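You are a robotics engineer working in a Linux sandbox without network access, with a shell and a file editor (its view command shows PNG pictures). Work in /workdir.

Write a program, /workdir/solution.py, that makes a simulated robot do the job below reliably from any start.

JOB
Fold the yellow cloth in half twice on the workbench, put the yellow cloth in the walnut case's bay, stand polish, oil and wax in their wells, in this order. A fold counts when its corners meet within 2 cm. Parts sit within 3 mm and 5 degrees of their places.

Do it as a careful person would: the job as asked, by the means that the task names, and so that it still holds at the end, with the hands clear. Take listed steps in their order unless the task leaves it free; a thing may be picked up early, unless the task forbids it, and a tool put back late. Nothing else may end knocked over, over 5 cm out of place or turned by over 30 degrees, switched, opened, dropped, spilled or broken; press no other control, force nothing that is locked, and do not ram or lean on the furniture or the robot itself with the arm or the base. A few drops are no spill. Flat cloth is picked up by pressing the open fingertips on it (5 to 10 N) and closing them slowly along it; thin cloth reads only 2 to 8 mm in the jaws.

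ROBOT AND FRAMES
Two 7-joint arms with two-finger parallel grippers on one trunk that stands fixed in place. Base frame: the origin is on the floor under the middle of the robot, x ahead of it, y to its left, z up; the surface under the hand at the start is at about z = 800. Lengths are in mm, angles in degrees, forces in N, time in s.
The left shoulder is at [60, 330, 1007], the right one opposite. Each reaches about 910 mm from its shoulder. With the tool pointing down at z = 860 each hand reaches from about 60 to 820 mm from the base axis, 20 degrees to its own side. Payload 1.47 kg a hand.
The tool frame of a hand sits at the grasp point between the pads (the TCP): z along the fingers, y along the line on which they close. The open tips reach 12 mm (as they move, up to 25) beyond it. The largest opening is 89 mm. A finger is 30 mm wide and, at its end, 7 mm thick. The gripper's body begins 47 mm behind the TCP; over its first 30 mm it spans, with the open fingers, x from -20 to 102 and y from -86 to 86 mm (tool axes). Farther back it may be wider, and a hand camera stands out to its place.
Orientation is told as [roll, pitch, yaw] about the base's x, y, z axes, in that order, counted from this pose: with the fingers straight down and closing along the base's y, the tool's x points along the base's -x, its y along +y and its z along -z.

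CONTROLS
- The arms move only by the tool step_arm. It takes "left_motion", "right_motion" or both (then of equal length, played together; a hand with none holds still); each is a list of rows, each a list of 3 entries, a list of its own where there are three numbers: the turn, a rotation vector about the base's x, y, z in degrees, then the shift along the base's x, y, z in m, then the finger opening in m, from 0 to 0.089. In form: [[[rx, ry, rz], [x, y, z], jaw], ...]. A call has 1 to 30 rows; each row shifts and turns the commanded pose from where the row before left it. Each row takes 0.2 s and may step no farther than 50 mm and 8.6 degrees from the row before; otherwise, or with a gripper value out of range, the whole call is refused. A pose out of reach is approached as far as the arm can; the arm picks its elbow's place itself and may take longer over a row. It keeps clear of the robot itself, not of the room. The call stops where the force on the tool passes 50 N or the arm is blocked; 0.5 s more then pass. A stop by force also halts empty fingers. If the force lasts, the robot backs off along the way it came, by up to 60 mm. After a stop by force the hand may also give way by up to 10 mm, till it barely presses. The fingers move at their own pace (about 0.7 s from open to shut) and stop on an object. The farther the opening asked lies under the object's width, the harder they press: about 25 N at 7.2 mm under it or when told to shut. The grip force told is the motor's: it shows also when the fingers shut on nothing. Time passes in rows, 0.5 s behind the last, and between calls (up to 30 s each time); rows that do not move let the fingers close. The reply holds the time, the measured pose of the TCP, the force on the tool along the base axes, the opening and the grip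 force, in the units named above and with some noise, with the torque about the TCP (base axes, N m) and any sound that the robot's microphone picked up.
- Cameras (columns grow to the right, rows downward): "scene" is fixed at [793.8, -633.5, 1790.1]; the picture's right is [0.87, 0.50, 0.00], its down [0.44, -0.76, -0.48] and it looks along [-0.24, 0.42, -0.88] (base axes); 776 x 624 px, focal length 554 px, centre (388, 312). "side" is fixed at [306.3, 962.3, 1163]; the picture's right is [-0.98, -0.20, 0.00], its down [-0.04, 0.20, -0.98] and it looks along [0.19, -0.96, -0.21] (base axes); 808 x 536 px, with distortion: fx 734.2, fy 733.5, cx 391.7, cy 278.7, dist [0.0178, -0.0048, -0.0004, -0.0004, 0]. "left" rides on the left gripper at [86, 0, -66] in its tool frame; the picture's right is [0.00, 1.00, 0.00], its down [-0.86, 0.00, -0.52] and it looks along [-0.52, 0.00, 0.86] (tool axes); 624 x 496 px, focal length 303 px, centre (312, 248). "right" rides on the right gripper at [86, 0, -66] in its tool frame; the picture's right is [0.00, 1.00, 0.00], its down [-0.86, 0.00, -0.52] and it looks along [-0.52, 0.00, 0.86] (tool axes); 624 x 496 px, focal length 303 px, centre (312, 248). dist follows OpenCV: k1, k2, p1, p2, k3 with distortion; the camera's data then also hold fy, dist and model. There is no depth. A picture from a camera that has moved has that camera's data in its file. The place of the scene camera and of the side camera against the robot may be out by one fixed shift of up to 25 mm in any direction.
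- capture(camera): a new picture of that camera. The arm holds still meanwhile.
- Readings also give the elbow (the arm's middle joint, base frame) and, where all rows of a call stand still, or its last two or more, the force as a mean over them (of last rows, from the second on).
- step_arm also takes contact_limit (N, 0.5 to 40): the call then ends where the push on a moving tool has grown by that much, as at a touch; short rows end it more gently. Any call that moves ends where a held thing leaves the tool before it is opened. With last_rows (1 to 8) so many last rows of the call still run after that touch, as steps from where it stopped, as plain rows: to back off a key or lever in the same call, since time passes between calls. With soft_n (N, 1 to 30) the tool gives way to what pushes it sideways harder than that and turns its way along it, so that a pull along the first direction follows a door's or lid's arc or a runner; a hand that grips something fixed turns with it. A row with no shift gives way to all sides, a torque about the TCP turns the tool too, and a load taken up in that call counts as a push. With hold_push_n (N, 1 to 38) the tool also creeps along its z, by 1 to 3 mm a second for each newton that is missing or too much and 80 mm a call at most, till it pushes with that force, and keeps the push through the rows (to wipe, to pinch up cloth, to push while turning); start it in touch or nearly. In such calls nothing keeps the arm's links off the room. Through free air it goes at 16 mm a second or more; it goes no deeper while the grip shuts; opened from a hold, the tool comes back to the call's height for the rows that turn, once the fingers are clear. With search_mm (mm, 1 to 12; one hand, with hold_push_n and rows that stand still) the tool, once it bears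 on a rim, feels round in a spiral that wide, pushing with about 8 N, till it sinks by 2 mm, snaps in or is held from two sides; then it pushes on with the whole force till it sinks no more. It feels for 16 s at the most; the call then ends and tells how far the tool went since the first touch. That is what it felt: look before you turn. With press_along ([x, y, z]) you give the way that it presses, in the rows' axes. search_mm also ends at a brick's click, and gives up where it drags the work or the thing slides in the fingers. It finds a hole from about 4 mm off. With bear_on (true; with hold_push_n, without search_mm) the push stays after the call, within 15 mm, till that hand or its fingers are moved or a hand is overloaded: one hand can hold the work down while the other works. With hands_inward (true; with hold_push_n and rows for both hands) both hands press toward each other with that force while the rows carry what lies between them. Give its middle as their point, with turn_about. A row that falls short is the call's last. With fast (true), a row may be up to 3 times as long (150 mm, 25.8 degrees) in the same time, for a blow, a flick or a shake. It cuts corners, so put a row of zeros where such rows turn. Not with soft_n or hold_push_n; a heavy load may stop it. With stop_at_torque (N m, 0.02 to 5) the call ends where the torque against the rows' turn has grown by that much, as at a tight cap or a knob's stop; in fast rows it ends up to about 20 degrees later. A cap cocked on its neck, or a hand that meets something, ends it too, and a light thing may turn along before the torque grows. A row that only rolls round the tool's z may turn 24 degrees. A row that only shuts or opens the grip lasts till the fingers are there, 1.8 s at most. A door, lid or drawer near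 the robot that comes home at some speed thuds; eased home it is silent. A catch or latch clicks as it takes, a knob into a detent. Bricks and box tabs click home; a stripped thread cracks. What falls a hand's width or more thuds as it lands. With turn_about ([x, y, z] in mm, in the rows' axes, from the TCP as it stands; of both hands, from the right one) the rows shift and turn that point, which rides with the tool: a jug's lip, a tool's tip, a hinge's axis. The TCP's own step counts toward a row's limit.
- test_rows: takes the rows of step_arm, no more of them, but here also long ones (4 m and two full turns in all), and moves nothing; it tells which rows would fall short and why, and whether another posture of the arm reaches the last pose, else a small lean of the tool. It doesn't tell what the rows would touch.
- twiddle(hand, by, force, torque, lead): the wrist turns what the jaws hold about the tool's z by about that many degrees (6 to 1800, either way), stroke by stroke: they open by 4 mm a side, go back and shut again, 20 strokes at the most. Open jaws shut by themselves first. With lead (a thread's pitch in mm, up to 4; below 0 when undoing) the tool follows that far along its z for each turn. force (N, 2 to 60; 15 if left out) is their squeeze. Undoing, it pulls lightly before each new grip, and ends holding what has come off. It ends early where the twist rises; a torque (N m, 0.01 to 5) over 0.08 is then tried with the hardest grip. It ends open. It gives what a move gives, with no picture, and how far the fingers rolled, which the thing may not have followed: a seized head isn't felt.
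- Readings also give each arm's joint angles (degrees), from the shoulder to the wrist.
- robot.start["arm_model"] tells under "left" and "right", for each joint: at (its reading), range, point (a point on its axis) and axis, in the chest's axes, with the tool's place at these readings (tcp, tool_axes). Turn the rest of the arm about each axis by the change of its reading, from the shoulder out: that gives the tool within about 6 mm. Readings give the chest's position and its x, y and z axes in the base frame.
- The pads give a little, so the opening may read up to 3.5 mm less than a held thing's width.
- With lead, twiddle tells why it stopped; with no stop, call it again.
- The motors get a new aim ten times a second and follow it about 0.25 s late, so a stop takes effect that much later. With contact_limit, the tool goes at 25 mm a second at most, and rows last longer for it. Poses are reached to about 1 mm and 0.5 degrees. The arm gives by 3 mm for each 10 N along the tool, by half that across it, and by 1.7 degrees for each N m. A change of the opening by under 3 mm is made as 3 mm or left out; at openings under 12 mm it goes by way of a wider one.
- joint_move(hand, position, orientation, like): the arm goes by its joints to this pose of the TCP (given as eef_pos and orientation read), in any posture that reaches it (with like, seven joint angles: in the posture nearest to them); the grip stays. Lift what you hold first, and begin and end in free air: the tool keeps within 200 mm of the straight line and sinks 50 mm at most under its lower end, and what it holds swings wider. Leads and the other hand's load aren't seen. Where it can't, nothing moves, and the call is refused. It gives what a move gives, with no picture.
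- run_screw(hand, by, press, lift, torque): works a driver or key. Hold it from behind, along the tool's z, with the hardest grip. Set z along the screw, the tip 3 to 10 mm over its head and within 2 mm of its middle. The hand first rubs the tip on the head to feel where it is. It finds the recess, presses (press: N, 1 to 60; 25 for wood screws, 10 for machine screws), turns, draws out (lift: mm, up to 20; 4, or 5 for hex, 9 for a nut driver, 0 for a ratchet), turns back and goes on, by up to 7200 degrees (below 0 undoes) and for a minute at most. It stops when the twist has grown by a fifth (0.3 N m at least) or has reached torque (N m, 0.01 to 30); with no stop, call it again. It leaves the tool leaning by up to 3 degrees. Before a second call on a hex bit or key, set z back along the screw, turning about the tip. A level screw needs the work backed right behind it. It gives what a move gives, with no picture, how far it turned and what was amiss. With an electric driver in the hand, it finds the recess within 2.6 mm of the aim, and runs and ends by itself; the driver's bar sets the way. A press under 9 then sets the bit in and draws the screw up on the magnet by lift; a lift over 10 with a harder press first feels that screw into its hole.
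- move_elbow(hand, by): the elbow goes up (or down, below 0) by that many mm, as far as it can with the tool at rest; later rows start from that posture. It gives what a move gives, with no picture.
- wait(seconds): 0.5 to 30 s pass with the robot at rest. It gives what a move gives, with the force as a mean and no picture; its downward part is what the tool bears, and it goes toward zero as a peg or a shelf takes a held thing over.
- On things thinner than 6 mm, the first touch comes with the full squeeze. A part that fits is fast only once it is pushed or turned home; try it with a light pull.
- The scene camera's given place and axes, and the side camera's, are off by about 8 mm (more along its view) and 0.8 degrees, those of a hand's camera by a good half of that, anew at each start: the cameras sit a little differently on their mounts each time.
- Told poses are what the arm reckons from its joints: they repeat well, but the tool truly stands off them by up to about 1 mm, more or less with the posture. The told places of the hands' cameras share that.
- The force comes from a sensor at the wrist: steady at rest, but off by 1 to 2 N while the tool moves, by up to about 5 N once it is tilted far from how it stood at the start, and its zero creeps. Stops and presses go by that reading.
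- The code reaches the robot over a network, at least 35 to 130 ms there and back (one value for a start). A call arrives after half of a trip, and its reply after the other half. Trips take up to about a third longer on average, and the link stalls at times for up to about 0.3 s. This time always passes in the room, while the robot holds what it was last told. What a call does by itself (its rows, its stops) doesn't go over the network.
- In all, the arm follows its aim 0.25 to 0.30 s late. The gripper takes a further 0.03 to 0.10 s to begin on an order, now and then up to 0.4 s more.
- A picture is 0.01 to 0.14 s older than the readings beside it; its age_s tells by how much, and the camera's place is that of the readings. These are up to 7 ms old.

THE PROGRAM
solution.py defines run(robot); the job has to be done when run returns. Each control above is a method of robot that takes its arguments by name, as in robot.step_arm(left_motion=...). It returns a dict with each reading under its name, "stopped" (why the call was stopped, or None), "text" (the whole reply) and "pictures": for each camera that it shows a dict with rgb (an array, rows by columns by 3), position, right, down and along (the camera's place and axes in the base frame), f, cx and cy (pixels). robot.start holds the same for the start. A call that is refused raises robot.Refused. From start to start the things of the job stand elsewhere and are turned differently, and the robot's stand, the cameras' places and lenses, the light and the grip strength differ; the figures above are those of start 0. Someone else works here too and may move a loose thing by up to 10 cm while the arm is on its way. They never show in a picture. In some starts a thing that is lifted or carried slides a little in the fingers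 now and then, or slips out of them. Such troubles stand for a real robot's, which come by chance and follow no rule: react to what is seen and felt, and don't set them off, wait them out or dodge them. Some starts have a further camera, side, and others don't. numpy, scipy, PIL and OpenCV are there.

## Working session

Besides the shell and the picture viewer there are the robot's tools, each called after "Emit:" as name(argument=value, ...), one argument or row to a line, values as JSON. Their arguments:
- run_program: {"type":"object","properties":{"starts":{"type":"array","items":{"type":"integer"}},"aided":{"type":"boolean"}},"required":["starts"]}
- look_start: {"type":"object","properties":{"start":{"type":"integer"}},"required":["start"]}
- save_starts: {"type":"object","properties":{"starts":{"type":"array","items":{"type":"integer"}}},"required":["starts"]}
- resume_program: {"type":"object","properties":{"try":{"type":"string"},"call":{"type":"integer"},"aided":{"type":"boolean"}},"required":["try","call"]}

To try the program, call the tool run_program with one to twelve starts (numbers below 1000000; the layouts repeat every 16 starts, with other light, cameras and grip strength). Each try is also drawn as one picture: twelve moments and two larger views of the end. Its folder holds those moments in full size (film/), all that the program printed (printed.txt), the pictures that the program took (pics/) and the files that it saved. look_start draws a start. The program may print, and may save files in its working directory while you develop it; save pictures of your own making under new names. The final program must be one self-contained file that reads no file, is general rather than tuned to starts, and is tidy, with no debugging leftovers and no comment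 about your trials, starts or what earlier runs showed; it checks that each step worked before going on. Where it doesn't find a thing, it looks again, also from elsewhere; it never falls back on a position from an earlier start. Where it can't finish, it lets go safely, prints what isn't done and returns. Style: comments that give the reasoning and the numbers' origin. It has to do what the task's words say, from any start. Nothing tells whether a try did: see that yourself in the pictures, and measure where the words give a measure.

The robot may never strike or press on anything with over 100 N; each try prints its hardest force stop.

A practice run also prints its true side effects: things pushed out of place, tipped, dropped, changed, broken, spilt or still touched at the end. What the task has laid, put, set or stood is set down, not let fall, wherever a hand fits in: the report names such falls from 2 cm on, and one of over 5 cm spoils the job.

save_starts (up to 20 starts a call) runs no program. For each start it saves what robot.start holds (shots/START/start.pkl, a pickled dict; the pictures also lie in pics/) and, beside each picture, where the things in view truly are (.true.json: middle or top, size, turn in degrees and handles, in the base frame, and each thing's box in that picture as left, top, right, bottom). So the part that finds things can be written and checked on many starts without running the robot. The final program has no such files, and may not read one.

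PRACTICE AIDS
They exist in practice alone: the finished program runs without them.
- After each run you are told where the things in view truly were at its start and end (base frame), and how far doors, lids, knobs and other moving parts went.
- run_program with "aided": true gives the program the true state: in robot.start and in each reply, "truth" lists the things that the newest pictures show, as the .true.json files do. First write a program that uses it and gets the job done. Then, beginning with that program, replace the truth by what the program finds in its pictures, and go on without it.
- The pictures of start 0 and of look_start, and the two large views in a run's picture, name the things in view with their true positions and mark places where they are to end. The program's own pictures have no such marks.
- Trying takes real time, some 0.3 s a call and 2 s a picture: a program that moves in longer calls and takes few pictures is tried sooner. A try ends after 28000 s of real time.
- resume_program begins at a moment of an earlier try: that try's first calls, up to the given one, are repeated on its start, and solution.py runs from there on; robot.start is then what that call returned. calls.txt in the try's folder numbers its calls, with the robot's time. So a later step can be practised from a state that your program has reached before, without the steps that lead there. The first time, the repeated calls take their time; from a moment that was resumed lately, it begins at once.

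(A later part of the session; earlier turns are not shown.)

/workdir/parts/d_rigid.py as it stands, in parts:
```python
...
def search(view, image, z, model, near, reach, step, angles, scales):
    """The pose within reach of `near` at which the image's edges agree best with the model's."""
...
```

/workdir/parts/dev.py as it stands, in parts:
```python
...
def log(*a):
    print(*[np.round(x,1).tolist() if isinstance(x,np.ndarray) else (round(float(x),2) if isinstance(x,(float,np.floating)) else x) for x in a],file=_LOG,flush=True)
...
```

Emit:
run_program(
  starts=[148,149,150,151,152,153,154,155,156,157,158,159],
  aided=true,
)

```text
start 148: the program ran to its end; ended at 627 s after 260 calls; force stops 1, the hardest at 52 N; side effects: none; picture: runs/030_start148/film.png
truly, at the start (base frame, mm): yellow cloth middle [609.0, 487.0, 821.0], its own corners [[653.0, 499.0, 801.0], [614.0, 611.0, 801.0], [661.0, 513.0, 827.0], [551.0, 401.0, 801.0]], 21% lying open; workbench top [510.0, 170.0, 802.0], turned -90.0 degrees; walnut case's bay top [617.0, -36.0, 812.0], turned -89.0 degrees; walnut case middle [618.0, -76.0, 818.0], turned -89.0 degrees; guitar polish bottle middle [695.0, -270.0, 854.0], turned -85.0 degrees; fretboard oil bottle middle [620.0, -271.0, 846.0], turned -82.0 degrees; fret wax tin middle [545.0, -273.0, 822.0], turned -89.0 degrees; drill chuck middle [700.0, -600.0, 1132.0], turned to -0.2 degrees (shut 0.0, open 360.0); plywood board middle [678.0, -601.0, 977.0], turned -91.0 degrees; grip mat middle [685.0, -615.0, 972.0], its own corners [[552.0, -410.0, 972.0], [552.0, -811.0, 972.0], [760.0, -824.0, 972.0], [850.0, -410.0, 972.0]], 100% lying open; drill press table middle [695.0, -607.0, 954.0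], slid to 0.0 (shut 0.0, open 40.0); drill quill middle [700.0, -600.0, 1240.0], slid to 48.6 (shut 0.0, open 60.0); guitar neck middle [702.0, -863.0, 996.0], turned -90.0 degrees
truly, at the end (base frame, mm): yellow cloth middle [525.0, 297.0, 808.0], its own corners [[450.0, 343.0, 801.0], [517.0, 366.0, 804.0], [372.0, 237.0, 815.0], [563.0, 124.0, 813.0]], 50% lying open; workbench top [510.0, 170.0, 802.0], turned -90.0 degrees; walnut case's bay top [620.0, -36.0, 812.0], turned -89.0 degrees; walnut case middle [620.0, -76.0, 818.0], turned -89.0 degrees; guitar polish bottle middle [696.0, -270.0, 854.0], turned -86.0 degrees; fretboard oil bottle middle [621.0, -271.0, 846.0], turned -83.0 degrees; fret wax tin middle [546.0, -272.0, 822.0], turned -89.0 degrees; vise jaw middle [258.0, 780.0, 858.0], slid to 80.0 (shut 0.0, open 90.0); vise handle middle [171.0, 780.0, 840.0], turned to 7200.0 degrees (shut 0.0, open 8100.0); oil bottle cap middle [670.0, 870.0, 943.0], turned -80.0 degrees
truly, parts that move: drill chuck turns from 0 (shut) to 360 (open) degrees: -0.2 at the start, -0.2 to -0.2 on the way, -0.2 at the end; drill press table slides from 0 (shut) to 40 (open) mm: 0 at the start, 0 to 0 on the way, 0 at the end; drill quill slides from 0 (shut) to 60 (open) mm: 48.6 at the start, 48.6 to 48.6 on the way, 48.6 at the end; right bench drawer slides from 0 (shut) to 340 (open) mm: 0 at the start, 0 to 0 on the way, 0 at the end; left bench drawer slides from 0 (shut) to 340 (open) mm: 0 at the start, 0 to 0 on the way, 0 at the end; vise jaw slides from 0 (shut) to 90 (open) mm: 80 at the start, 80 to 80 on the way, 80 at the end; vise handle turns from 0 (shut) to 8100 (open) degrees: 7200 at the start, 7200 to 7200 on the way, 7200 at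 the end

start 149: the program ran to its end; ended at 624 s after 269 calls; force stops 0; side effects: none; picture: runs/030_start149/film.png
truly, at the start (base frame, mm): yellow cloth middle [668.0, 200.0, 817.0], its own corners [[698.0, 209.0, 801.0], [650.0, 285.0, 801.0], [712.0, 264.0, 805.0], [630.0, 133.0, 811.0]], 22% lying open; workbench top [510.0, -130.0, 802.0], turned -90.0 degrees; walnut case's bay top [622.0, -310.0, 812.0], turned -91.0 degrees; walnut case middle [621.0, -350.0, 818.0], turned -91.0 degrees; guitar polish bottle middle [693.0, -546.0, 854.0], turned -87.0 degrees; fretboard oil bottle middle [618.0, -545.0, 846.0], turned -84.0 degrees; fret wax tin middle [543.0, -544.0, 822.0], turned -91.0 degrees
truly, at the end (base frame, mm): yellow cloth middle [425.0, 17.0, 803.0], its own corners [[564.0, 165.0, 801.0], [533.0, -83.0, 804.0], [287.0, -135.0, 801.0], [286.0, 151.0, 812.0]], 94% lying open; workbench top [510.0, -130.0, 802.0], turned -90.0 degrees; walnut case's bay top [622.0, -310.0, 812.0], turned -91.0 degrees; walnut case middle [622.0, -350.0, 818.0], turned -91.0 degrees; guitar polish bottle middle [693.0, -546.0, 854.0], turned -87.0 degrees; fretboard oil bottle middle [618.0, -545.0, 846.0], turned -84.0 degrees; fret wax tin middle [543.0, -544.0, 822.0], turned -91.0 degrees; vise jaw middle [258.0, 480.0, 858.0], slid to 80.0 (shut 0.0, open 90.0); vise handle middle [171.0, 480.0, 840.0], turned to 7200.0 degrees (shut 0.0, open 8100.0); oil bottle cap middle [670.0, 570.0, 943.0], turned -80.0 degrees
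truly, parts that move: vise jaw slides from 0 (shut) to 90 (open) mm: 80 at the start, 80 to 80 on the way, 80 at the end; vise handle turns from 0 (shut) to 8100 (open) degrees: 7200 at the start, 7200 to 7200 on the way, 7200 at the end; left bench drawer slides from 0 (shut) to 340 (open) mm: 0 at the start, 0 to 0 on the way, 0 at the end

start 150: the program ran to its end; ended at 635 s after 262 calls; force stops 0; side effects: none; picture: runs/030_start150/film.png
truly, at the start (base frame, mm): yellow cloth middle [651.0, 343.0, 819.0], its own corners [[699.0, 365.0, 801.0], [617.0, 427.0, 801.0], [708.0, 338.0, 812.0], [635.0, 221.0, 805.0]], 21% lying open; workbench top [510.0, 20.0, 802.0], turned -90.0 degrees; walnut case's bay top [614.0, -183.0, 812.0], turned -90.0 degrees; walnut case middle [614.0, -223.0, 818.0], turned -90.0 degrees; guitar polish bottle middle [688.0, -417.0, 854.0], turned -86.0 degrees; fretboard oil bottle middle [613.0, -418.0, 846.0], turned -83.0 degrees; fret wax tin middle [538.0, -418.0, 822.0], turned -90.0 degrees; right bench drawer middle [471.0, -330.0, 678.0], slid to 0.0 (shut 0.0, open 340.0); cardboard sheet middle [674.0, -142.0, 802.0], turned -89.0 degrees; steel threaded insert middle [762.0, -272.0, 810.0], turned -70.0 degrees; long hex key middle [764.0, -408.0, 814.0], turned -12.0 degrees
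truly, at the end (base frame, mm): yellow cloth middle [451.0, 258.0, 808.0], its own corners [[400.0, 142.0, 801.0], [483.0, 193.0, 834.0], [524.0, 202.0, 813.0], [351.0, 181.0, 801.0]], 33% lying open; workbench top [510.0, 20.0, 802.0], turned -90.0 degrees; walnut case's bay top [614.0, -183.0, 812.0], turned -90.0 degrees; walnut case middle [615.0, -223.0, 818.0], turned -90.0 degrees; guitar polish bottle middle [689.0, -418.0, 854.0], turned -86.0 degrees; fretboard oil bottle middle [614.0, -418.0, 846.0], turned -83.0 degrees; fret wax tin middle [539.0, -419.0, 822.0], turned -90.0 degrees; vise jaw middle [258.0, 630.0, 858.0], slid to 80.0 (shut 0.0, open 90.0); vise handle middle [171.0, 630.0, 840.0], turned to 7200.0 degrees (shut 0.0, open 8100.0); oil bottle cap middle [670.0, 720.0, 943.0], turned -80.0 degrees
truly, parts that move: right bench drawer slides from 0 (shut) to 340 (open) mm: 0 at the start, 0 to 0 on the way, 0 at the end; left bench drawer slides from 0 (shut) to 340 (open) mm: 0 at the start, 0 to 0 on the way, 0 at the end; vise jaw slides from 0 (shut) to 90 (open) mm: 80 at the start, 80 to 80 on the way, 80 at the end; vise handle turns from 0 (shut) to 8100 (open) degrees: 7200 at the start, 7200 to 7200 on the way, 7200 at the end

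start 151: the program ran to its end; ended at 636 s after 273 calls; force stops 0; side effects: none; picture: runs/030_start151/film.png
truly, at the start (base frame, mm): yellow cloth middle [602.0, 224.0, 819.0], its own corners [[644.0, 247.0, 801.0], [580.0, 339.0, 801.0], [634.0, 304.0, 816.0], [589.0, 79.0, 804.0]], 26% lying open; workbench top [510.0, -80.0, 802.0], turned -90.0 degrees; walnut case's bay top [617.0, -268.0, 812.0], turned -91.0 degrees; walnut case middle [617.0, -308.0, 818.0], turned -91.0 degrees; guitar polish bottle middle [687.0, -504.0, 854.0], turned -87.0 degrees; fretboard oil bottle middle [612.0, -503.0, 846.0], turned -84.0 degrees; fret wax tin middle [537.0, -502.0, 822.0], turned -91.0 degrees; black neck bolt middle [794.0, 30.0, 840.0], turned -99.0 degrees; left bench drawer middle [472.0, 150.0, 678.0], slid to 0.0 (shut 0.0, open 340.0); mahogany trial block middle [794.0, 30.0, 818.0], turned -99.0 degrees; cardboard sheet middle [679.0, -229.0, 802.0], turned -90.0 degrees
truly, at the end (base frame, mm): yellow cloth middle [372.0, 79.0, 806.0], its own corners [[315.0, 66.0, 805.0], [548.0, 89.0, 815.0], [343.0, -112.0, 808.0], [361.0, 105.0, 801.0]], 47% lying open; workbench top [510.0, -80.0, 802.0], turned -90.0 degrees; walnut case's bay top [618.0, -268.0, 812.0], turned -91.0 degrees; walnut case middle [617.0, -308.0, 818.0], turned -91.0 degrees; guitar polish bottle middle [687.0, -504.0, 854.0], turned -87.0 degrees; fretboard oil bottle middle [612.0, -503.0, 846.0], turned -84.0 degrees; fret wax tin middle [537.0, -502.0, 822.0], turned -91.0 degrees; vise jaw middle [258.0, 530.0, 858.0], slid to 80.0 (shut 0.0, open 90.0); vise handle middle [171.0, 530.0, 840.0], turned to 7200.0 degrees (shut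 0.0, open 8100.0); oil bottle cap middle [670.0, 620.0, 943.0], turned -80.0 degrees
truly, parts that move: left bench drawer slides from 0 (shut) to 340 (open) mm: 0 at the start, 0 to 0 on the way, 0 at the end; vise jaw slides from 0 (shut) to 90 (open) mm: 80 at the start, 80 to 80 on the way, 80 at the end; vise handle turns from 0 (shut) to 8100 (open) degrees: 7200 at the start, 7200 to 7200 on the way, 7200 at the end

start 152: the program ran to its end; ended at 637 s after 275 calls; force stops 0; side effects: none; picture: runs/030_start152/film.png
truly, at the start (base frame, mm): yellow cloth middle [575.0, 291.0, 822.0], its own corners [[617.0, 304.0, 801.0], [558.0, 395.0, 801.0], [597.0, 330.0, 832.0], [554.0, 179.0, 805.0]], 23% lying open; workbench top [460.0, -30.0, 802.0], turned -90.0 degrees; walnut case's bay top [564.0, -243.0, 812.0], turned -91.0 degrees; walnut case middle [563.0, -283.0, 818.0], turned -91.0 degrees; guitar polish bottle middle [630.0, -479.0, 854.0], turned -88.0 degrees; fretboard oil bottle middle [555.0, -478.0, 846.0], turned -85.0 degrees; fret wax tin middle [480.0, -476.0, 822.0], turned -91.0 degrees; black neck bolt middle [744.0, 53.0, 840.0], turned -99.0 degrees; mahogany trial block middle [744.0, 53.0, 818.0], turned -99.0 degrees; drill chuck middle [650.0, -800.0, 1132.0], turned to -0.2 degrees (shut 0.0, open 360.0); drill quill middle [650.0, -800.0, 1240.0], slid to 48.6 (shut 0.0, open 60.0); plywood board middle [628.0, -801.0, 977.0], turned -91.0 degrees; grip mat middle [635.0, -815.0, 972.0], its own corners [[502.0, -610.0, 972.0], [502.0, -1011.0, 972.0], [710.0, -1024.0, 972.0], [800.0, -610.0, 972.0]], 100% lying open; cardboard sheet middle [626.0, -204.0, 802.0], turned -91.0 degrees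; drill press table middle [645.0, -806.0, 954.0], slid to 0.0 (shut 0.0, open 40.0); pencil middle [765.0, -118.0, 808.0], turned -83.0 degrees
truly, at the end (base frame, mm): yellow cloth middle [342.0, 196.0, 811.0], its own corners [[294.0, 211.0, 801.0], [302.0, 257.0, 801.0], [277.0, 240.0, 801.0], [334.0, 167.0, 806.0]], 19% lying open; workbench top [460.0, -30.0, 802.0], turned -90.0 degrees; walnut case's bay top [567.0, -244.0, 812.0], turned -92.0 degrees; walnut case middle [566.0, -284.0, 818.0], turned -92.0 degrees; guitar polish bottle middle [632.0, -481.0, 854.0], turned -88.0 degrees; fretboard oil bottle middle [557.0, -479.0, 846.0], turned -85.0 degrees; fret wax tin middle [482.0, -476.0, 822.0], turned -92.0 degrees; cardboard sheet middle [629.0, -207.0, 802.0], turned -91.0 degrees
truly, parts that move: drill chuck turns from 0 (shut) to 360 (open) degrees: -0.2 at the start, -0.2 to -0.2 on the way, -0.2 at the end; drill quill slides from 0 (shut) to 60 (open) mm: 48.6 at the start, 48.6 to 48.6 on the way, 48.6 at the end; drill press table slides from 0 (shut) to 40 (open) mm: 0 at the start, 0 to 0 on the way, 0 at the end; vise jaw slides from 0 (shut) to 90 (open) mm: 80 at the start, 80 to 80 on the way, 80 at the end; vise handle turns from 0 (shut) to 8100 (open) degrees: 7200 at the start, 7200 to 7200 on the way, 7200 at the end; left bench drawer slides from 0 (shut) to 340 (open) mm: 0 at the start, 0 to 0 on the way, 0 at the end

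start 153: the program ran to its end; ended at 664 s after 288 calls; force stops 0; side effects: none; picture: runs/030_start153/film.png
truly, at the start (base frame, mm): yellow cloth middle [680.0, 196.0, 823.0], its own corners [[731.0, 216.0, 801.0], [656.0, 312.0, 801.0], [735.0, 246.0, 824.0], [640.0, 72.0, 805.0]], 21% lying open; workbench top [560.0, -130.0, 802.0], turned -90.0 degrees; walnut case's bay top [659.0, -322.0, 812.0], turned -92.0 degrees; walnut case middle [657.0, -362.0, 818.0], turned -92.0 degrees; guitar polish bottle middle [724.0, -559.0, 854.0], turned -88.0 degrees; fretboard oil bottle middle [649.0, -557.0, 846.0], turned -85.0 degrees; fret wax tin middle [574.0, -555.0, 822.0], turned -92.0 degrees
truly, at the end (base frame, mm): yellow cloth middle [449.0, 105.0, 812.0], its own corners [[374.0, 84.0, 801.0], [491.0, -12.0, 805.0], [384.0, 109.0, 801.0], [400.0, 87.0, 801.0]], 24% lying open; workbench top [560.0, -130.0, 802.0], turned -90.0 degrees; walnut case's bay top [659.0, -322.0, 812.0], turned -92.0 degrees; walnut case middle [658.0, -362.0, 818.0], turned -92.0 degrees; guitar polish bottle middle [724.0, -559.0, 854.0], turned -88.0 degrees; fretboard oil bottle middle [650.0, -557.0, 846.0], turned -85.0 degrees; fret wax tin middle [575.0, -554.0, 822.0], turned -92.0 degrees; vise jaw middle [308.0, 480.0, 858.0], slid to 80.0 (shut 0.0, open 90.0); vise handle middle [221.0, 480.0, 840.0], turned to 7200.0 degrees (shut 0.0, open 8100.0); oil bottle cap middle [720.0, 570.0, 943.0], turned -80.0 degrees
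truly, parts that move: vise jaw slides from 0 (shut) to 90 (open) mm: 80 at the start, 80 to 80 on the way, 80 at the end; vise handle turns from 0 (shut) to 8100 (open) degrees: 7200 at the start, 7200 to 7200 on the way, 7200 at the end; right bench drawer slides from 0 (shut) to 340 (open) mm: 0 at the start, 0 to 0 on the way, 0 at the end; left bench drawer slides from 0 (shut) to 340 (open) mm: 0 at the start, 0 to 0 on the way, 0 at the end

start 154: the program ran to its end; ended at 638 s after 275 calls; force stops 0; side effects: none; picture: runs/030_start154/film.png
truly, at the start (base frame, mm): yellow cloth middle [561.0, 266.0, 823.0], its own corners [[610.0, 275.0, 801.0], [569.0, 387.0, 801.0], [623.0, 303.0, 808.0], [513.0, 222.0, 801.0]], 22% lying open; workbench top [460.0, -30.0, 802.0], turned -90.0 degrees; walnut case's bay top [572.0, -240.0, 812.0], turned -90.0 degrees; walnut case middle [572.0, -280.0, 818.0], turned -90.0 degrees; guitar polish bottle middle [645.0, -475.0, 854.0], turned -87.0 degrees; fretboard oil bottle middle [570.0, -475.0, 846.0], turned -84.0 degrees; fret wax tin middle [495.0, -475.0, 822.0], turned -90.0 degrees; plywood board middle [628.0, -801.0, 977.0], turned -91.0 degrees; drill chuck middle [650.0, -800.0, 1132.0], turned to -0.2 degrees (shut 0.0, open 360.0); grip mat middle [635.0, -815.0, 972.0], its own corners [[502.0, -610.0, 972.0], [502.0, -1011.0, 972.0], [710.0, -1024.0, 972.0], [800.0, -610.0, 972.0]], 100% lying open; drill quill middle [650.0, -800.0, 1240.0], slid to 48.6 (shut 0.0, open 60.0); drill press table middle [645.0, -806.0, 954.0], slid to 0.0 (shut 0.0, open 40.0)
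truly, at the end (base frame, mm): yellow cloth middle [414.0, 160.0, 810.0], its own corners [[311.0, 37.0, 810.0], [409.0, 88.0, 801.0], [356.0, 218.0, 806.0], [322.0, 199.0, 814.0]], 39% lying open; workbench top [460.0, -30.0, 802.0], turned -90.0 degrees; walnut case's bay top [573.0, -240.0, 812.0], turned -90.0 degrees; walnut case middle [573.0, -280.0, 818.0], turned -90.0 degrees; guitar polish bottle middle [645.0, -475.0, 854.0], turned -87.0 degrees; fretboard oil bottle middle [570.0, -475.0, 846.0], turned -84.0 degrees; fret wax tin middle [495.0, -474.0, 822.0], turned -90.0 degrees; vise jaw middle [208.0, 580.0, 858.0], slid to 80.0 (shut 0.0, open 90.0); vise handle middle [121.0, 580.0, 840.0], turned to 7200.0 degrees (shut 0.0, open 8100.0)
truly, parts that move: drill chuck turns from 0 (shut) to 360 (open) degrees: -0.2 at the start, -0.2 to -0.2 on the way, -0.2 at the end; drill quill slides from 0 (shut) to 60 (open) mm: 48.6 at the start, 48.6 to 48.6 on the way, 48.6 at the end; drill press table slides from 0 (shut) to 40 (open) mm: 0 at the start, 0 to 0 on the way, 0 at the end; vise jaw slides from 0 (shut) to 90 (open) mm: 80 at the start, 80 to 80 on the way, 80 at the end; vise handle turns from 0 (shut) to 8100 (open) degrees: 7200 at the start, 7200 to 7200 on the way, 7200 at the end; left bench drawer slides from 0 (shut) to 340 (open) mm: 0 at the start, 0 to 0 on the way, 0 at the end

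start 155: the program ran to its end; ended at 675 s after 290 calls; force stops 0; side effects: none; picture: runs/030_start155/film.png
truly, at the start (base frame, mm): yellow cloth middle [626.0, 340.0, 820.0], its own corners [[664.0, 367.0, 801.0], [594.0, 449.0, 811.0], [676.0, 392.0, 819.0], [563.0, 245.0, 804.0]], 24% lying open; workbench top [510.0, 20.0, 802.0], turned -90.0 degrees; walnut case's bay top [627.0, -177.0, 812.0], turned -91.0 degrees; walnut case middle [626.0, -217.0, 818.0], turned -91.0 degrees; guitar polish bottle middle [694.0, -414.0, 854.0], turned -88.0 degrees; fretboard oil bottle middle [619.0, -412.0, 846.0], turned -85.0 degrees; fret wax tin middle [544.0, -410.0, 822.0], turned -91.0 degrees; drill chuck middle [700.0, -750.0, 1132.0], turned to -0.2 degrees (shut 0.0, open 360.0); plywood board middle [678.0, -751.0, 977.0], turned -91.0 degrees; drill quill middle [700.0, -750.0, 1240.0], slid to 48.6 (shut 0.0, open 60.0); grip mat middle [685.0, -765.0, 972.0], its own corners [[552.0, -560.0, 972.0], [552.0, -961.0, 972.0], [760.0, -974.0, 972.0], [850.0, -560.0, 972.0]], 100% lying open; drill press table middle [695.0, -757.0, 954.0], slid to 0.0 (shut 0.0, open 40.0)
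truly, at the end (base frame, mm): yellow cloth middle [415.0, 172.0, 809.0], its own corners [[347.0, 264.0, 806.0], [448.0, 157.0, 802.0], [489.0, 1.0, 811.0], [325.0, 86.0, 801.0]], 43% lying open; workbench top [510.0, 20.0, 802.0], turned -90.0 degrees; walnut case's bay top [628.0, -177.0, 812.0], turned -92.0 degrees; walnut case middle [627.0, -217.0, 818.0], turned -92.0 degrees; guitar polish bottle middle [694.0, -414.0, 854.0], turned -88.0 degrees; fretboard oil bottle middle [619.0, -412.0, 846.0], turned -85.0 degrees; fret wax tin middle [544.0, -410.0, 822.0], turned -92.0 degrees; vise jaw middle [258.0, 630.0, 858.0], slid to 80.0 (shut 0.0, open 90.0); vise handle middle [171.0, 630.0, 840.0], turned to 7200.0 degrees (shut 0.0, open 8100.0)
truly, parts that move: drill chuck turns from 0 (shut) to 360 (open) degrees: -0.2 at the start, -0.2 to -0.2 on the way, -0.2 at the end; drill quill slides from 0 (shut) to 60 (open) mm: 48.6 at the start, 48.6 to 48.6 on the way, 48.6 at the end; drill press table slides from 0 (shut) to 40 (open) mm: 0 at the start, 0 to 0 on the way, 0 at the end; left bench drawer slides from 0 (shut) to 340 (open) mm: 0 at the start, 0 to 0 on the way, 0 at the end; right bench drawer slides from 0 (shut) to 340 (open) mm: 0 at the start, 0 to 0 on the way, 0 at the end; vise jaw slides from 0 (shut) to 90 (open) mm: 80 at the start, 80 to 80 on the way, 80 at the end; vise handle turns from 0 (shut) to 8100 (open) degrees: 7200 at the start, 7200 to 7200 on the way, 7200 at the end

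start 156: the program ran to its end; ended at 792 s after 337 calls; force stops 0; side effects: none; picture: runs/030_start156/film.png
truly, at the start (base frame, mm): yellow cloth middle [585.0, 186.0, 826.0], its own corners [[636.0, 189.0, 801.0], [589.0, 273.0, 801.0], [632.0, 197.0, 840.0], [557.0, 75.0, 805.0]], 20% lying open; workbench top [460.0, -130.0, 802.0], turned -90.0 degrees; walnut case's bay top [570.0, -317.0, 812.0], turned -91.0 degrees; walnut case middle [570.0, -357.0, 818.0], turned -91.0 degrees; guitar polish bottle middle [641.0, -553.0, 854.0], turned -87.0 degrees; fretboard oil bottle middle [566.0, -552.0, 846.0], turned -84.0 degrees; fret wax tin middle [491.0, -551.0, 822.0], turned -91.0 degrees; cardboard sheet middle [632.0, -278.0, 802.0], turned -90.0 degrees; steel threaded insert middle [717.0, -409.0, 810.0], turned -71.0 degrees; long hex key middle [717.0, -545.0, 814.0], turned -13.0 degrees; right bench drawer middle [421.0, -480.0, 678.0], slid to 0.0 (shut 0.0, open 340.0); brass threaded insert middle [748.0, -324.0, 810.0], turned -71.0 degrees
truly, at the end (base frame, mm): yellow cloth middle [338.0, 122.0, 816.0], its own corners [[274.0, 135.0, 801.0], [276.0, 129.0, 801.0], [277.0, 190.0, 803.0], [283.0, 166.0, 801.0]], 15% lying open; workbench top [460.0, -130.0, 802.0], turned -90.0 degrees; walnut case's bay top [575.0, -318.0, 812.0], turned -91.0 degrees; walnut case middle [574.0, -358.0, 818.0], turned -91.0 degrees; guitar polish bottle middle [643.0, -555.0, 854.0], turned -88.0 degrees; fretboard oil bottle middle [568.0, -554.0, 846.0], turned -85.0 degrees; fret wax tin middle [493.0, -552.0, 822.0], turned -91.0 degrees; vise jaw middle [208.0, 480.0, 858.0], slid to 80.0 (shut 0.0, open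 90.0); vise handle middle [121.0, 480.0, 840.0], turned to 7200.0 degrees (shut 0.0, open 8100.0); finishing oil bottle middle [620.0, 570.0, 874.0], turned -80.0 degrees
truly, parts that move: right bench drawer slides from 0 (shut) to 340 (open) mm: 0 at the start, 0 to 0 on the way, 0 at the end; vise jaw slides from 0 (shut) to 90 (open) mm: 80 at the start, 80 to 80 on the way, 80 at the end; vise handle turns from 0 (shut) to 8100 (open) degrees: 7200 at the start, 7200 to 7200 on the way, 7200 at the end; left bench drawer slides from 0 (shut) to 340 (open) mm: 0 at the start, 0 to 0 on the way, 0 at the end

start 157: the program ran to its end; ended at 649 s after 261 calls; force stops 0; side effects: none; picture: runs/030_start157/film.png
truly, at the start (base frame, mm): yellow cloth middle [637.0, 355.0, 818.0], its own corners [[681.0, 365.0, 801.0], [628.0, 442.0, 801.0], [701.0, 376.0, 816.0], [593.0, 258.0, 805.0]], 19% lying open; workbench top [510.0, 20.0, 802.0], turned -90.0 degrees; walnut case's bay top [615.0, -166.0, 812.0], turned -93.0 degrees; walnut case middle [613.0, -206.0, 818.0], turned -93.0 degrees; guitar polish bottle middle [675.0, -405.0, 854.0], turned -90.0 degrees; fretboard oil bottle middle [600.0, -401.0, 846.0], turned -87.0 degrees; fret wax tin middle [525.0, -396.0, 822.0], turned -93.0 degrees; plywood board middle [678.0, -751.0, 977.0], turned -91.0 degrees; grip mat middle [685.0, -765.0, 972.0], its own corners [[552.0, -560.0, 972.0], [552.0, -961.0, 972.0], [760.0, -974.0, 972.0], [850.0, -560.0, 972.0]], 100% lying open; drill chuck middle [700.0, -750.0, 1132.0], turned to -0.2 degrees (shut 0.0, open 360.0); drill press table middle [695.0, -757.0, 954.0], slid to 0.0 (shut 0.0, open 40.0); drill quill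 middle [700.0, -750.0, 1240.0], slid to 48.6 (shut 0.0, open 60.0)
truly, at the end (base frame, mm): yellow cloth middle [474.0, 166.0, 803.0], its own corners [[350.0, 328.0, 801.0], [353.0, 54.0, 817.0], [538.0, 8.0, 801.0], [581.0, 250.0, 801.0]], 79% lying open; workbench top [510.0, 20.0, 802.0], turned -90.0 degrees; walnut case's bay top [643.0, -172.0, 812.0], turned -97.0 degrees; walnut case middle [638.0, -212.0, 818.0], turned -97.0 degrees; guitar polish bottle middle [685.0, -415.0, 854.0], turned -94.0 degrees; fretboard oil bottle middle [610.0, -405.0, 846.0], turned -91.0 degrees; fret wax tin middle [536.0, -395.0, 822.0], turned -98.0 degrees; vise jaw middle [258.0, 630.0, 858.0], slid to 80.0 (shut 0.0, open 90.0); vise handle middle [171.0, 630.0, 840.0], turned to 7200.0 degrees (shut 0.0, open 8100.0); oil bottle cap middle [670.0, 720.0, 943.0], turned -80.0 degrees
truly, parts that move: drill chuck turns from 0 (shut) to 360 (open) degrees: -0.2 at the start, -0.2 to -0.2 on the way, -0.2 at the end; drill press table slides from 0 (shut) to 40 (open) mm: 0 at the start, 0 to 0 on the way, 0 at the end; drill quill slides from 0 (shut) to 60 (open) mm: 48.6 at the start, 48.6 to 48.6 on the way, 48.6 at the end; vise jaw slides from 0 (shut) to 90 (open) mm: 80 at the start, 80 to 80 on the way, 80 at the end; vise handle turns from 0 (shut) to 8100 (open) degrees: 7200 at the start, 7200 to 7200 on the way, 7200 at the end

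start 158: the program ran to its end; ended at 663 s after 277 calls; force stops 0; side effects: none; picture: runs/030_start158/film.png
truly, at the start (base frame, mm): yellow cloth middle [618.0, 313.0, 825.0], its own corners [[671.0, 320.0, 801.0], [614.0, 402.0, 801.0], [674.0, 351.0, 827.0], [574.0, 215.0, 806.0]], 19% lying open; workbench top [510.0, 20.0, 802.0], turned -90.0 degrees; walnut case's bay top [604.0, -192.0, 812.0], turned -93.0 degrees; walnut case middle [602.0, -232.0, 818.0], turned -93.0 degrees; guitar polish bottle middle [666.0, -430.0, 854.0], turned -89.0 degrees; fretboard oil bottle middle [592.0, -427.0, 846.0], turned -86.0 degrees; fret wax tin middle [517.0, -424.0, 822.0], turned -93.0 degrees; black neck bolt middle [791.0, 99.0, 840.0], turned -101.0 degrees; mahogany trial block middle [791.0, 99.0, 818.0], turned -101.0 degrees; right bench drawer middle [471.0, -330.0, 678.0], slid to 0.0 (shut 0.0, open 340.0); cardboard sheet middle [667.0, -155.0, 802.0], turned -92.0 degrees; steel threaded insert middle [748.0, -289.0, 810.0], turned -73.0 degrees; long hex key middle [743.0, -425.0, 814.0], turned -15.0 degrees; left bench drawer middle [472.0, 250.0, 678.0], slid to 0.0 (shut 0.0, open 340.0); pencil middle [808.0, -72.0, 808.0], turned -85.0 degrees; brass threaded insert middle [782.0, -206.0, 810.0], turned -73.0 degrees
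truly, at the end (base frame, mm): yellow cloth middle [385.0, -3.0, 802.0], its own corners [[316.0, 146.0, 805.0], [314.0, 139.0, 801.0], [326.0, -158.0, 801.0], [319.0, -142.0, 801.0]], 50% lying open; workbench top [510.0, 20.0, 802.0], turned -90.0 degrees; walnut case's bay top [607.0, -193.0, 812.0], turned -93.0 degrees; walnut case middle [605.0, -233.0, 818.0], turned -93.0 degrees; guitar polish bottle middle [668.0, -432.0, 854.0], turned -89.0 degrees; fretboard oil bottle middle [593.0, -428.0, 846.0], turned -87.0 degrees; fret wax tin middle [518.0, -424.0, 822.0], turned -93.0 degrees; vise jaw middle [258.0, 630.0, 858.0], slid to 80.0 (shut 0.0, open 90.0); vise handle middle [171.0, 630.0, 840.0], turned to 7200.0 degrees (shut 0.0, open 8100.0); left bench drawer middle [472.0, 250.0, 678.0], slid to 0.0 (shut 0.0, open 340.0)
truly, parts that move: right bench drawer slides from 0 (shut) to 340 (open) mm: 0 at the start, 0 to 0 on the way, 0 at the end; left bench drawer slides from 0 (shut) to 340 (open) mm: 0 at the start, 0 to 0 on the way, 0 at the end; vise jaw slides from 0 (shut) to 90 (open) mm: 80 at the start, 80 to 80 on the way, 80 at the end; vise handle turns from 0 (shut) to 8100 (open) degrees: 7200 at the start, 7200 to 7200 on the way, 7200 at the end

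start 159: the program ran to its end; ended at 641 s after 274 calls; force stops 0; side effects: none; picture: runs/030_start159/film.png
truly, at the start (base frame, mm): yellow cloth middle [593.0, 286.0, 818.0], its own corners [[627.0, 301.0, 801.0], [558.0, 373.0, 801.0], [647.0, 325.0, 804.0], [567.0, 175.0, 808.0]], 20% lying open; workbench top [460.0, -30.0, 802.0], turned -90.0 degrees; walnut case's bay top [558.0, -211.0, 812.0], turned -92.0 degrees; walnut case middle [557.0, -251.0, 818.0], turned -92.0 degrees; guitar polish bottle middle [625.0, -448.0, 854.0], turned -88.0 degrees; fretboard oil bottle middle [550.0, -446.0, 846.0], turned -85.0 degrees; fret wax tin middle [475.0, -444.0, 822.0], turned -92.0 degrees; black neck bolt middle [739.0, 84.0, 840.0], turned -100.0 degrees; cardboard sheet middle [620.0, -173.0, 802.0], turned -91.0 degrees; mahogany trial block middle [739.0, 84.0, 818.0], turned -100.0 degrees
truly, at the end (base frame, mm): yellow cloth middle [401.0, 107.0, 803.0], its own corners [[256.0, 251.0, 807.0], [259.0, -38.0, 801.0], [517.0, -40.0, 806.0], [518.0, 253.0, 801.0]], 93% lying open; workbench top [460.0, -30.0, 802.0], turned -90.0 degrees; walnut case's bay top [560.0, -212.0, 812.0], turned -92.0 degrees; walnut case middle [559.0, -252.0, 818.0], turned -92.0 degrees; guitar polish bottle middle [626.0, -449.0, 854.0], turned -88.0 degrees; fretboard oil bottle middle [551.0, -447.0, 846.0], turned -85.0 degrees; fret wax tin middle [476.0, -444.0, 822.0], turned -92.0 degrees; vise jaw middle [208.0, 580.0, 858.0], slid to 80.0 (shut 0.0, open 90.0); vise handle middle [121.0, 580.0, 840.0], turned to 7200.0 degrees (shut 0.0, open 8100.0); oil bottle cap middle [620.0, 670.0, 943.0], turned -80.0 degrees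; finishing oil bottle middle [620.0, 670.0, 874.0], turned -80.0 degrees
truly, parts that move: vise jaw slides from 0 (shut) to 90 (open) mm: 80 at the start, 80 to 80 on the way, 80 at the end; vise handle turns from 0 (shut) to 8100 (open) degrees: 7200 at the start, 7200 to 7200 on the way, 7200 at the end; left bench drawer slides from 0 (shut) to 340 (open) mm: 0 at the start, 0 to 0 on the way, 0 at the end
```

```bash
cd /workdir && cat > an5.py <<'E'
import sys,glob,re,ast,numpy as np
run=sys.argv[1]
def corners(l): return np.array(ast.literal_eval(re.search(r'\[\[.*\]\]',l).group(0)))
def desc(l):
    C=corners(l)
    P=sorted((np.linalg.norm(C[a]-C[b]),a,b) for a in range(4) for b in range(a))
    if P[0][0]>120: return 'open'
    if P[-1][0]>200:
        a,b=P[0][1:]; c,e=[k for k in range(4) if k not in (a,b)]
        return 'g%d/%d'%tuple(np.linalg.norm(C[a]-C[b]) for a,b in sorted(((a,b),(c,e)),key=lambda p:-C[p[0],1]))
    return 'MAX%d'%P[-1][0]
for d in sorted(glob.glob(f'runs/{run}_*')):
    if len(sys.argv)>2 and d.split('start')[1] not in sys.argv[2:]: continue
    L=open(d+'/log.txt').read().split('\n'); line=d[-3:]+':'; cap=None; t=0; state=''; w=''
    for l in L:
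        m=re.search(r' t=(\d+)',l)
        if m: t=int(m.group(1)); w='/'.join(re.findall(r' w([\d.]+) g',l))
        if 'stopped' in l and 'contact' not in l and 'touch' not in l: line+=' !'+('slip' if 'left the tool' in l else 'force' if 'force' in l else 'block' if 'block' in l else 'stop')
        if ' cap ' in l and '[[' in l:
            cap=l
            if state=='M2':
                C=corners(l); z=sorted(C[np.argsort(C[:,1])[:2],2]-800); line+=' w%s z%d,%d'%(w,*z); state=''
        elif l.startswith('flat?'): line+=' %d'%(100*float(l.split()[1]))
        elif l.startswith('ROUND'): line+='H' if 'True' in l else ' T'
        elif l.startswith('SMOOTHING'): line+='s'
        elif l.startswith(('TUG','TAKEBACK','TAKEOUT','CARRY','DONE','AGAIN','FIX','FLAP')): line+=' '+l.split()[0]
        elif l.startswith('ELBOW') and 'now' not in l: line+=' e'
        elif l.startswith('M1'): line+=' M1@%d'%t
        elif l.startswith('M2'):
            line+=' M2'; state='M2'
            if '-v' in sys.argv[0:1] or True: line+=''.join('[%s]'%v for k,v in ast.literal_eval(l[3:]).items() if k.startswith('v_'))
        elif l.startswith('seen'): line+=' '+desc(cap); seen=l
        elif l.startswith('REJECT'): line+=' REJ'+seen[5:].replace(' ','')+'\n    '
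        elif l.startswith(('unfin','Unfin')): line+=' UNF'
    print(line)
E
python3 an5.py 030
```

```text
148: 19 24 T !force 48 T e !force 101s 101 TUG 101 M1@163 g3/7 M2 w4.0/2.4 z1,28 MAX133 AGAIN 26 e 41 T !force 57 T 57 T !force 74 T 74H 96H 101s 101 M1@449 e g14/9 M2 w1.9/2.4 z1,26 !force MAX190 CARRY MAX188 REJ[111,115,161,120][4,19,1,33][1,22,24,0]24
     TAKEOUT 14 e 28 T !force 51 UNF
149: 17 34 T !force 63 T e !force 93s 98H 99s 100H 100s 101 M1@227 g14/3 M2 w2.4/1.9 z8,40 MAX128 REJ[128,146,158,145][26,16,2,0][1,1,21,2]2
     AGAIN e 25 34 T e !force e e 33 T !force 56 T !force 97s 99 TUG 99 M1@451 g9/19 REJ[288,147,297,138][3,3,3,1][1,1,7,11]-1
     50 T !force 52 T !force 48 T !force 68 T !force 96 UNF
150: 19 28 T 26 T !force 56 T !force 100s 100 TUG 101 M1@173 g7/3 M2 w3.5/4.5 z25,29 MAX21 AGAIN 25 e 31 T !force 31 T !force e 64 T !force 94s 97H 100s 100H 93H 100s 100 M1@520 g12/8 M2 w2.9/2.9 z13,26 e MAX52 REJ[125,146,135,144][1,13,1,1][1,3,6,0]-1
     23 e 25 34 UNF
151: 21 66 T !force 102s 102H 102s 102 M1@154 g6/1 M2 w2.4/8.2 z2,29 MAX170 AGAIN e 25 T 25 25 e 42 T e e !force 79 T e 79 T !force e e 95s 96H e 96H e 102s e 102 M1@481 g8/2 M2 w2.0/2.7 z27,34 e e MAX38 REJ[152,147,159,145][10,12,4,1][2,18,10,0]3
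     e 26 e 41 T 41 T 39 T e !force 47 UNF
152: 22 49 T !force 66 T e !force e e 102s 102 TUG 102 M1@158 g2/4 M2 w3.2/4.1 z25,30 MAX17 AGAIN 25 e 38 T !force e 44 T 43 T !force 40 T !force 88H 88H 99s 101H 92H 102s 102 M1@512 g4/9 M2 w2.0/3.2 z28,36 MAX24 CARRY MAX18 REJ[117,159,153,114][22,6,1,20][0,17,11,5]-23
     TAKEOUT 17 e 17 UNF
153: 18 26 T e !force 68 T !force 98s 99H 101s 100H 102s 103 TUG 103 M1@253 g5/3 M2 w3.1/3.1 z28,29 MAX12 CARRY MAX13 REJ[114,178,112,104][15,3,11,21][3,7,28,12]-21
     TAKEOUT 14 27 26 52 T 52 T !force 70 T !force 99s 100 TUG 100 M1@551 e g6/10 M2 w2.9/2.9 z32,43 MAX49 CARRY MAX15 REJ[112,160,149,118][20,2,5,11][3,16,9,5]-28
     TAKEOUT 23 UNF
154: 19 22 T 24 T !force 42 T !force e 37 T !force 38 T !force e 36 T !slip 35 T !force 60 T 57 T !force 78 T !force 96s 97H 97s 97H 95H 102s 102 M1@499 e g8/5 M2 w2.4/2.4 z29,30 MAX24 CARRY MAX24 REJ[102,139,168,135][22,9,3,22][4,10,11,8]-7
     TAKEOUT 17 38 UNF
155: 23 32 T !force 42 T !force 53 T !force 96s 98 M1@168 e g3/3 M2 w1.9/1.9 z1,29 g5/193 REJ[158,150,140,144][4,1,0,13][16,6,2,1]0
     AGAIN 26 T 26 e 49 T !force 83 T 82 T 84 T 85 T !force 87 T !slip 86 T !force 95H 94H 91H 96H 102s 102 M1@563 e g5/20 M2 w2.4/1.9 z1,27 MAX139 CARRY MAX113 REJ[124,138,152,141][3,11,1,11][2,5,23,3]-1
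     TAKEOUT 43 UNF
156: 17 40 T !force e 54 T !force e 88 T !force 91H 101 M1@194 e g3/6 M2 w3.2/3.2 z27,28 MAX10 AGAIN 25 e 50 T !force 75 T !force e 100s 100H 88H 102s 102 M1@435 e g4/6 M2 w3.2/2.9 z25,29 MAX16 CARRY MAX15 REJ[111,166,111,101][23,1,15,17][0,9,16,14]-18
     TAKEOUT 21 e 39 T !force 88H 101s 101 M1@672 e e g6/11 M2 w2.3/2.9 z26,40 MAX22 CARRY MAX17 REJ[121,163,61,122][24,3,20,12][2,13,8,0]-24
     TAKEOUT 14 UNF
157: 18 33 T e !force 47 T !force 86 T !force e 97H 91H 101s 101H 101H 99H 99H 102H 102H 100H 99H !slip 100H 94H 98H 95H 92H 81 UNF
158: e 19 39 T !force 51 T 47 T !force e 74 T !force 81H e 100s 100H 101s 102H 102 M1@308 e g3/7 M2 w3.6/2.4 z1,26 MAX15 CARRY MAX14 REJ[111,148,155,127][25,2,1,22][4,6,5,10]-16
     TAKEOUT 22 T 23 e 33 T !force 80 T !force 100s 100H 96H 102 M1@634 e g8/17 REJ[294,145,302,142][1,1,2,0][7,2,3,11]0
     51 UNF
159: e 19 35 T !force 50 T !force 85 T !force 95H 98s 100H e e 100s 100 M1@265 g12/5 M2 w2.1/2.8 z8,38 MAX58 CARRY MAX35 REJ[118,154,155,117][18,4,2,20][3,14,11,8]-19
     TAKEOUT 19 60 T 60 T !force 77 T 72 T !force 91H 88H 83 T !force 88H 96s 96 UNF
```

```bash
cd /workdir && ls && wc -l parts/*.py && cat mk.sh && cat x3.py && cat xcommon.py
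```

```text
an1.py
an2.py
an3.py
an4.py
an5.py
e1.py
e10.py
e11.py
e12.py
e13.py
e2.py
e3.py
e4.py
e5.py
e6.py
e7.py
e8.py
e9.py
ecommon.py
geo.py
lib.py
log.txt
m1.py
mk.sh
mock.py
mont.py
old
parts
pics
pk.py
runs
seq.py
sh.sh
shots
show.sh
solution.py
start0
t1.py
t10.py
t11.py
t12.py
t13.py
t2.py
t3.py
t4.py
t5.py
t6.py
t7.py
t8.py
t9.py
v
x1.py
x2.py
x3.py
x4.py
x5.py
xcommon.py
  334 parts/a_core.py
  139 parts/c_see.py
  102 parts/d_rigid.py
   24 parts/dev.py
   23 parts/dev2.py
   81 parts/e_shop.py
  435 parts/f_cloth.py
  176 parts/g_parts.py
 1314 total
#!/bin/bash
# mk.sh experiment.py ["extra code"]
( cat parts/a_core.py parts/dev.py parts/dev2.py parts/c_see.py parts/d_rigid.py parts/e_shop.py parts/f_cloth.py parts/g_*.py 2>/dev/null; echo "$2"; cat $1 ) > solution.py; python3 -m pyflakes solution.py 2>/dev/null | grep -v imported; python3 -c "import ast;ast.parse(open('solution.py').read())"
def run(robot):
    robot=SPY[0]=Spy(robot)
    variants(robot,until=[620],again=[300],W=[48],out=[8],H=[10],away=[25],lean=[4],push=[6])
    shop=Shop(robot); shop.survey(); f=Folder(shop)
    try:
        f.fold_and_stow()
        Stower(shop).stand_all(); log('DONE')
    except Exception as e:
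        import traceback; log('unfinished',traceback.format_exc())
def resume(robot,mount,case,front):
    robot=SPY[0]=Spy(robot); _RNG[0]=np.random.default_rng()
    shop=Shop(robot); shop.mounts['right']=vec(*mount); shop.case=vec(*case); shop.front=front
    return robot,shop,Folder(shop)
S137=([0.8, 1.3, 1.0, 0.2, -0.1, -0.3],[657.9, -361.6, -91.7, 1.0],302.0)
def peek(robot,cam,tag):
    r=robot.capture(camera=cam); cv2.imwrite('P%02d_%s.png'%(robot.n,tag),r['pictures'][cam]['rgb'][:,:,::-1])
```

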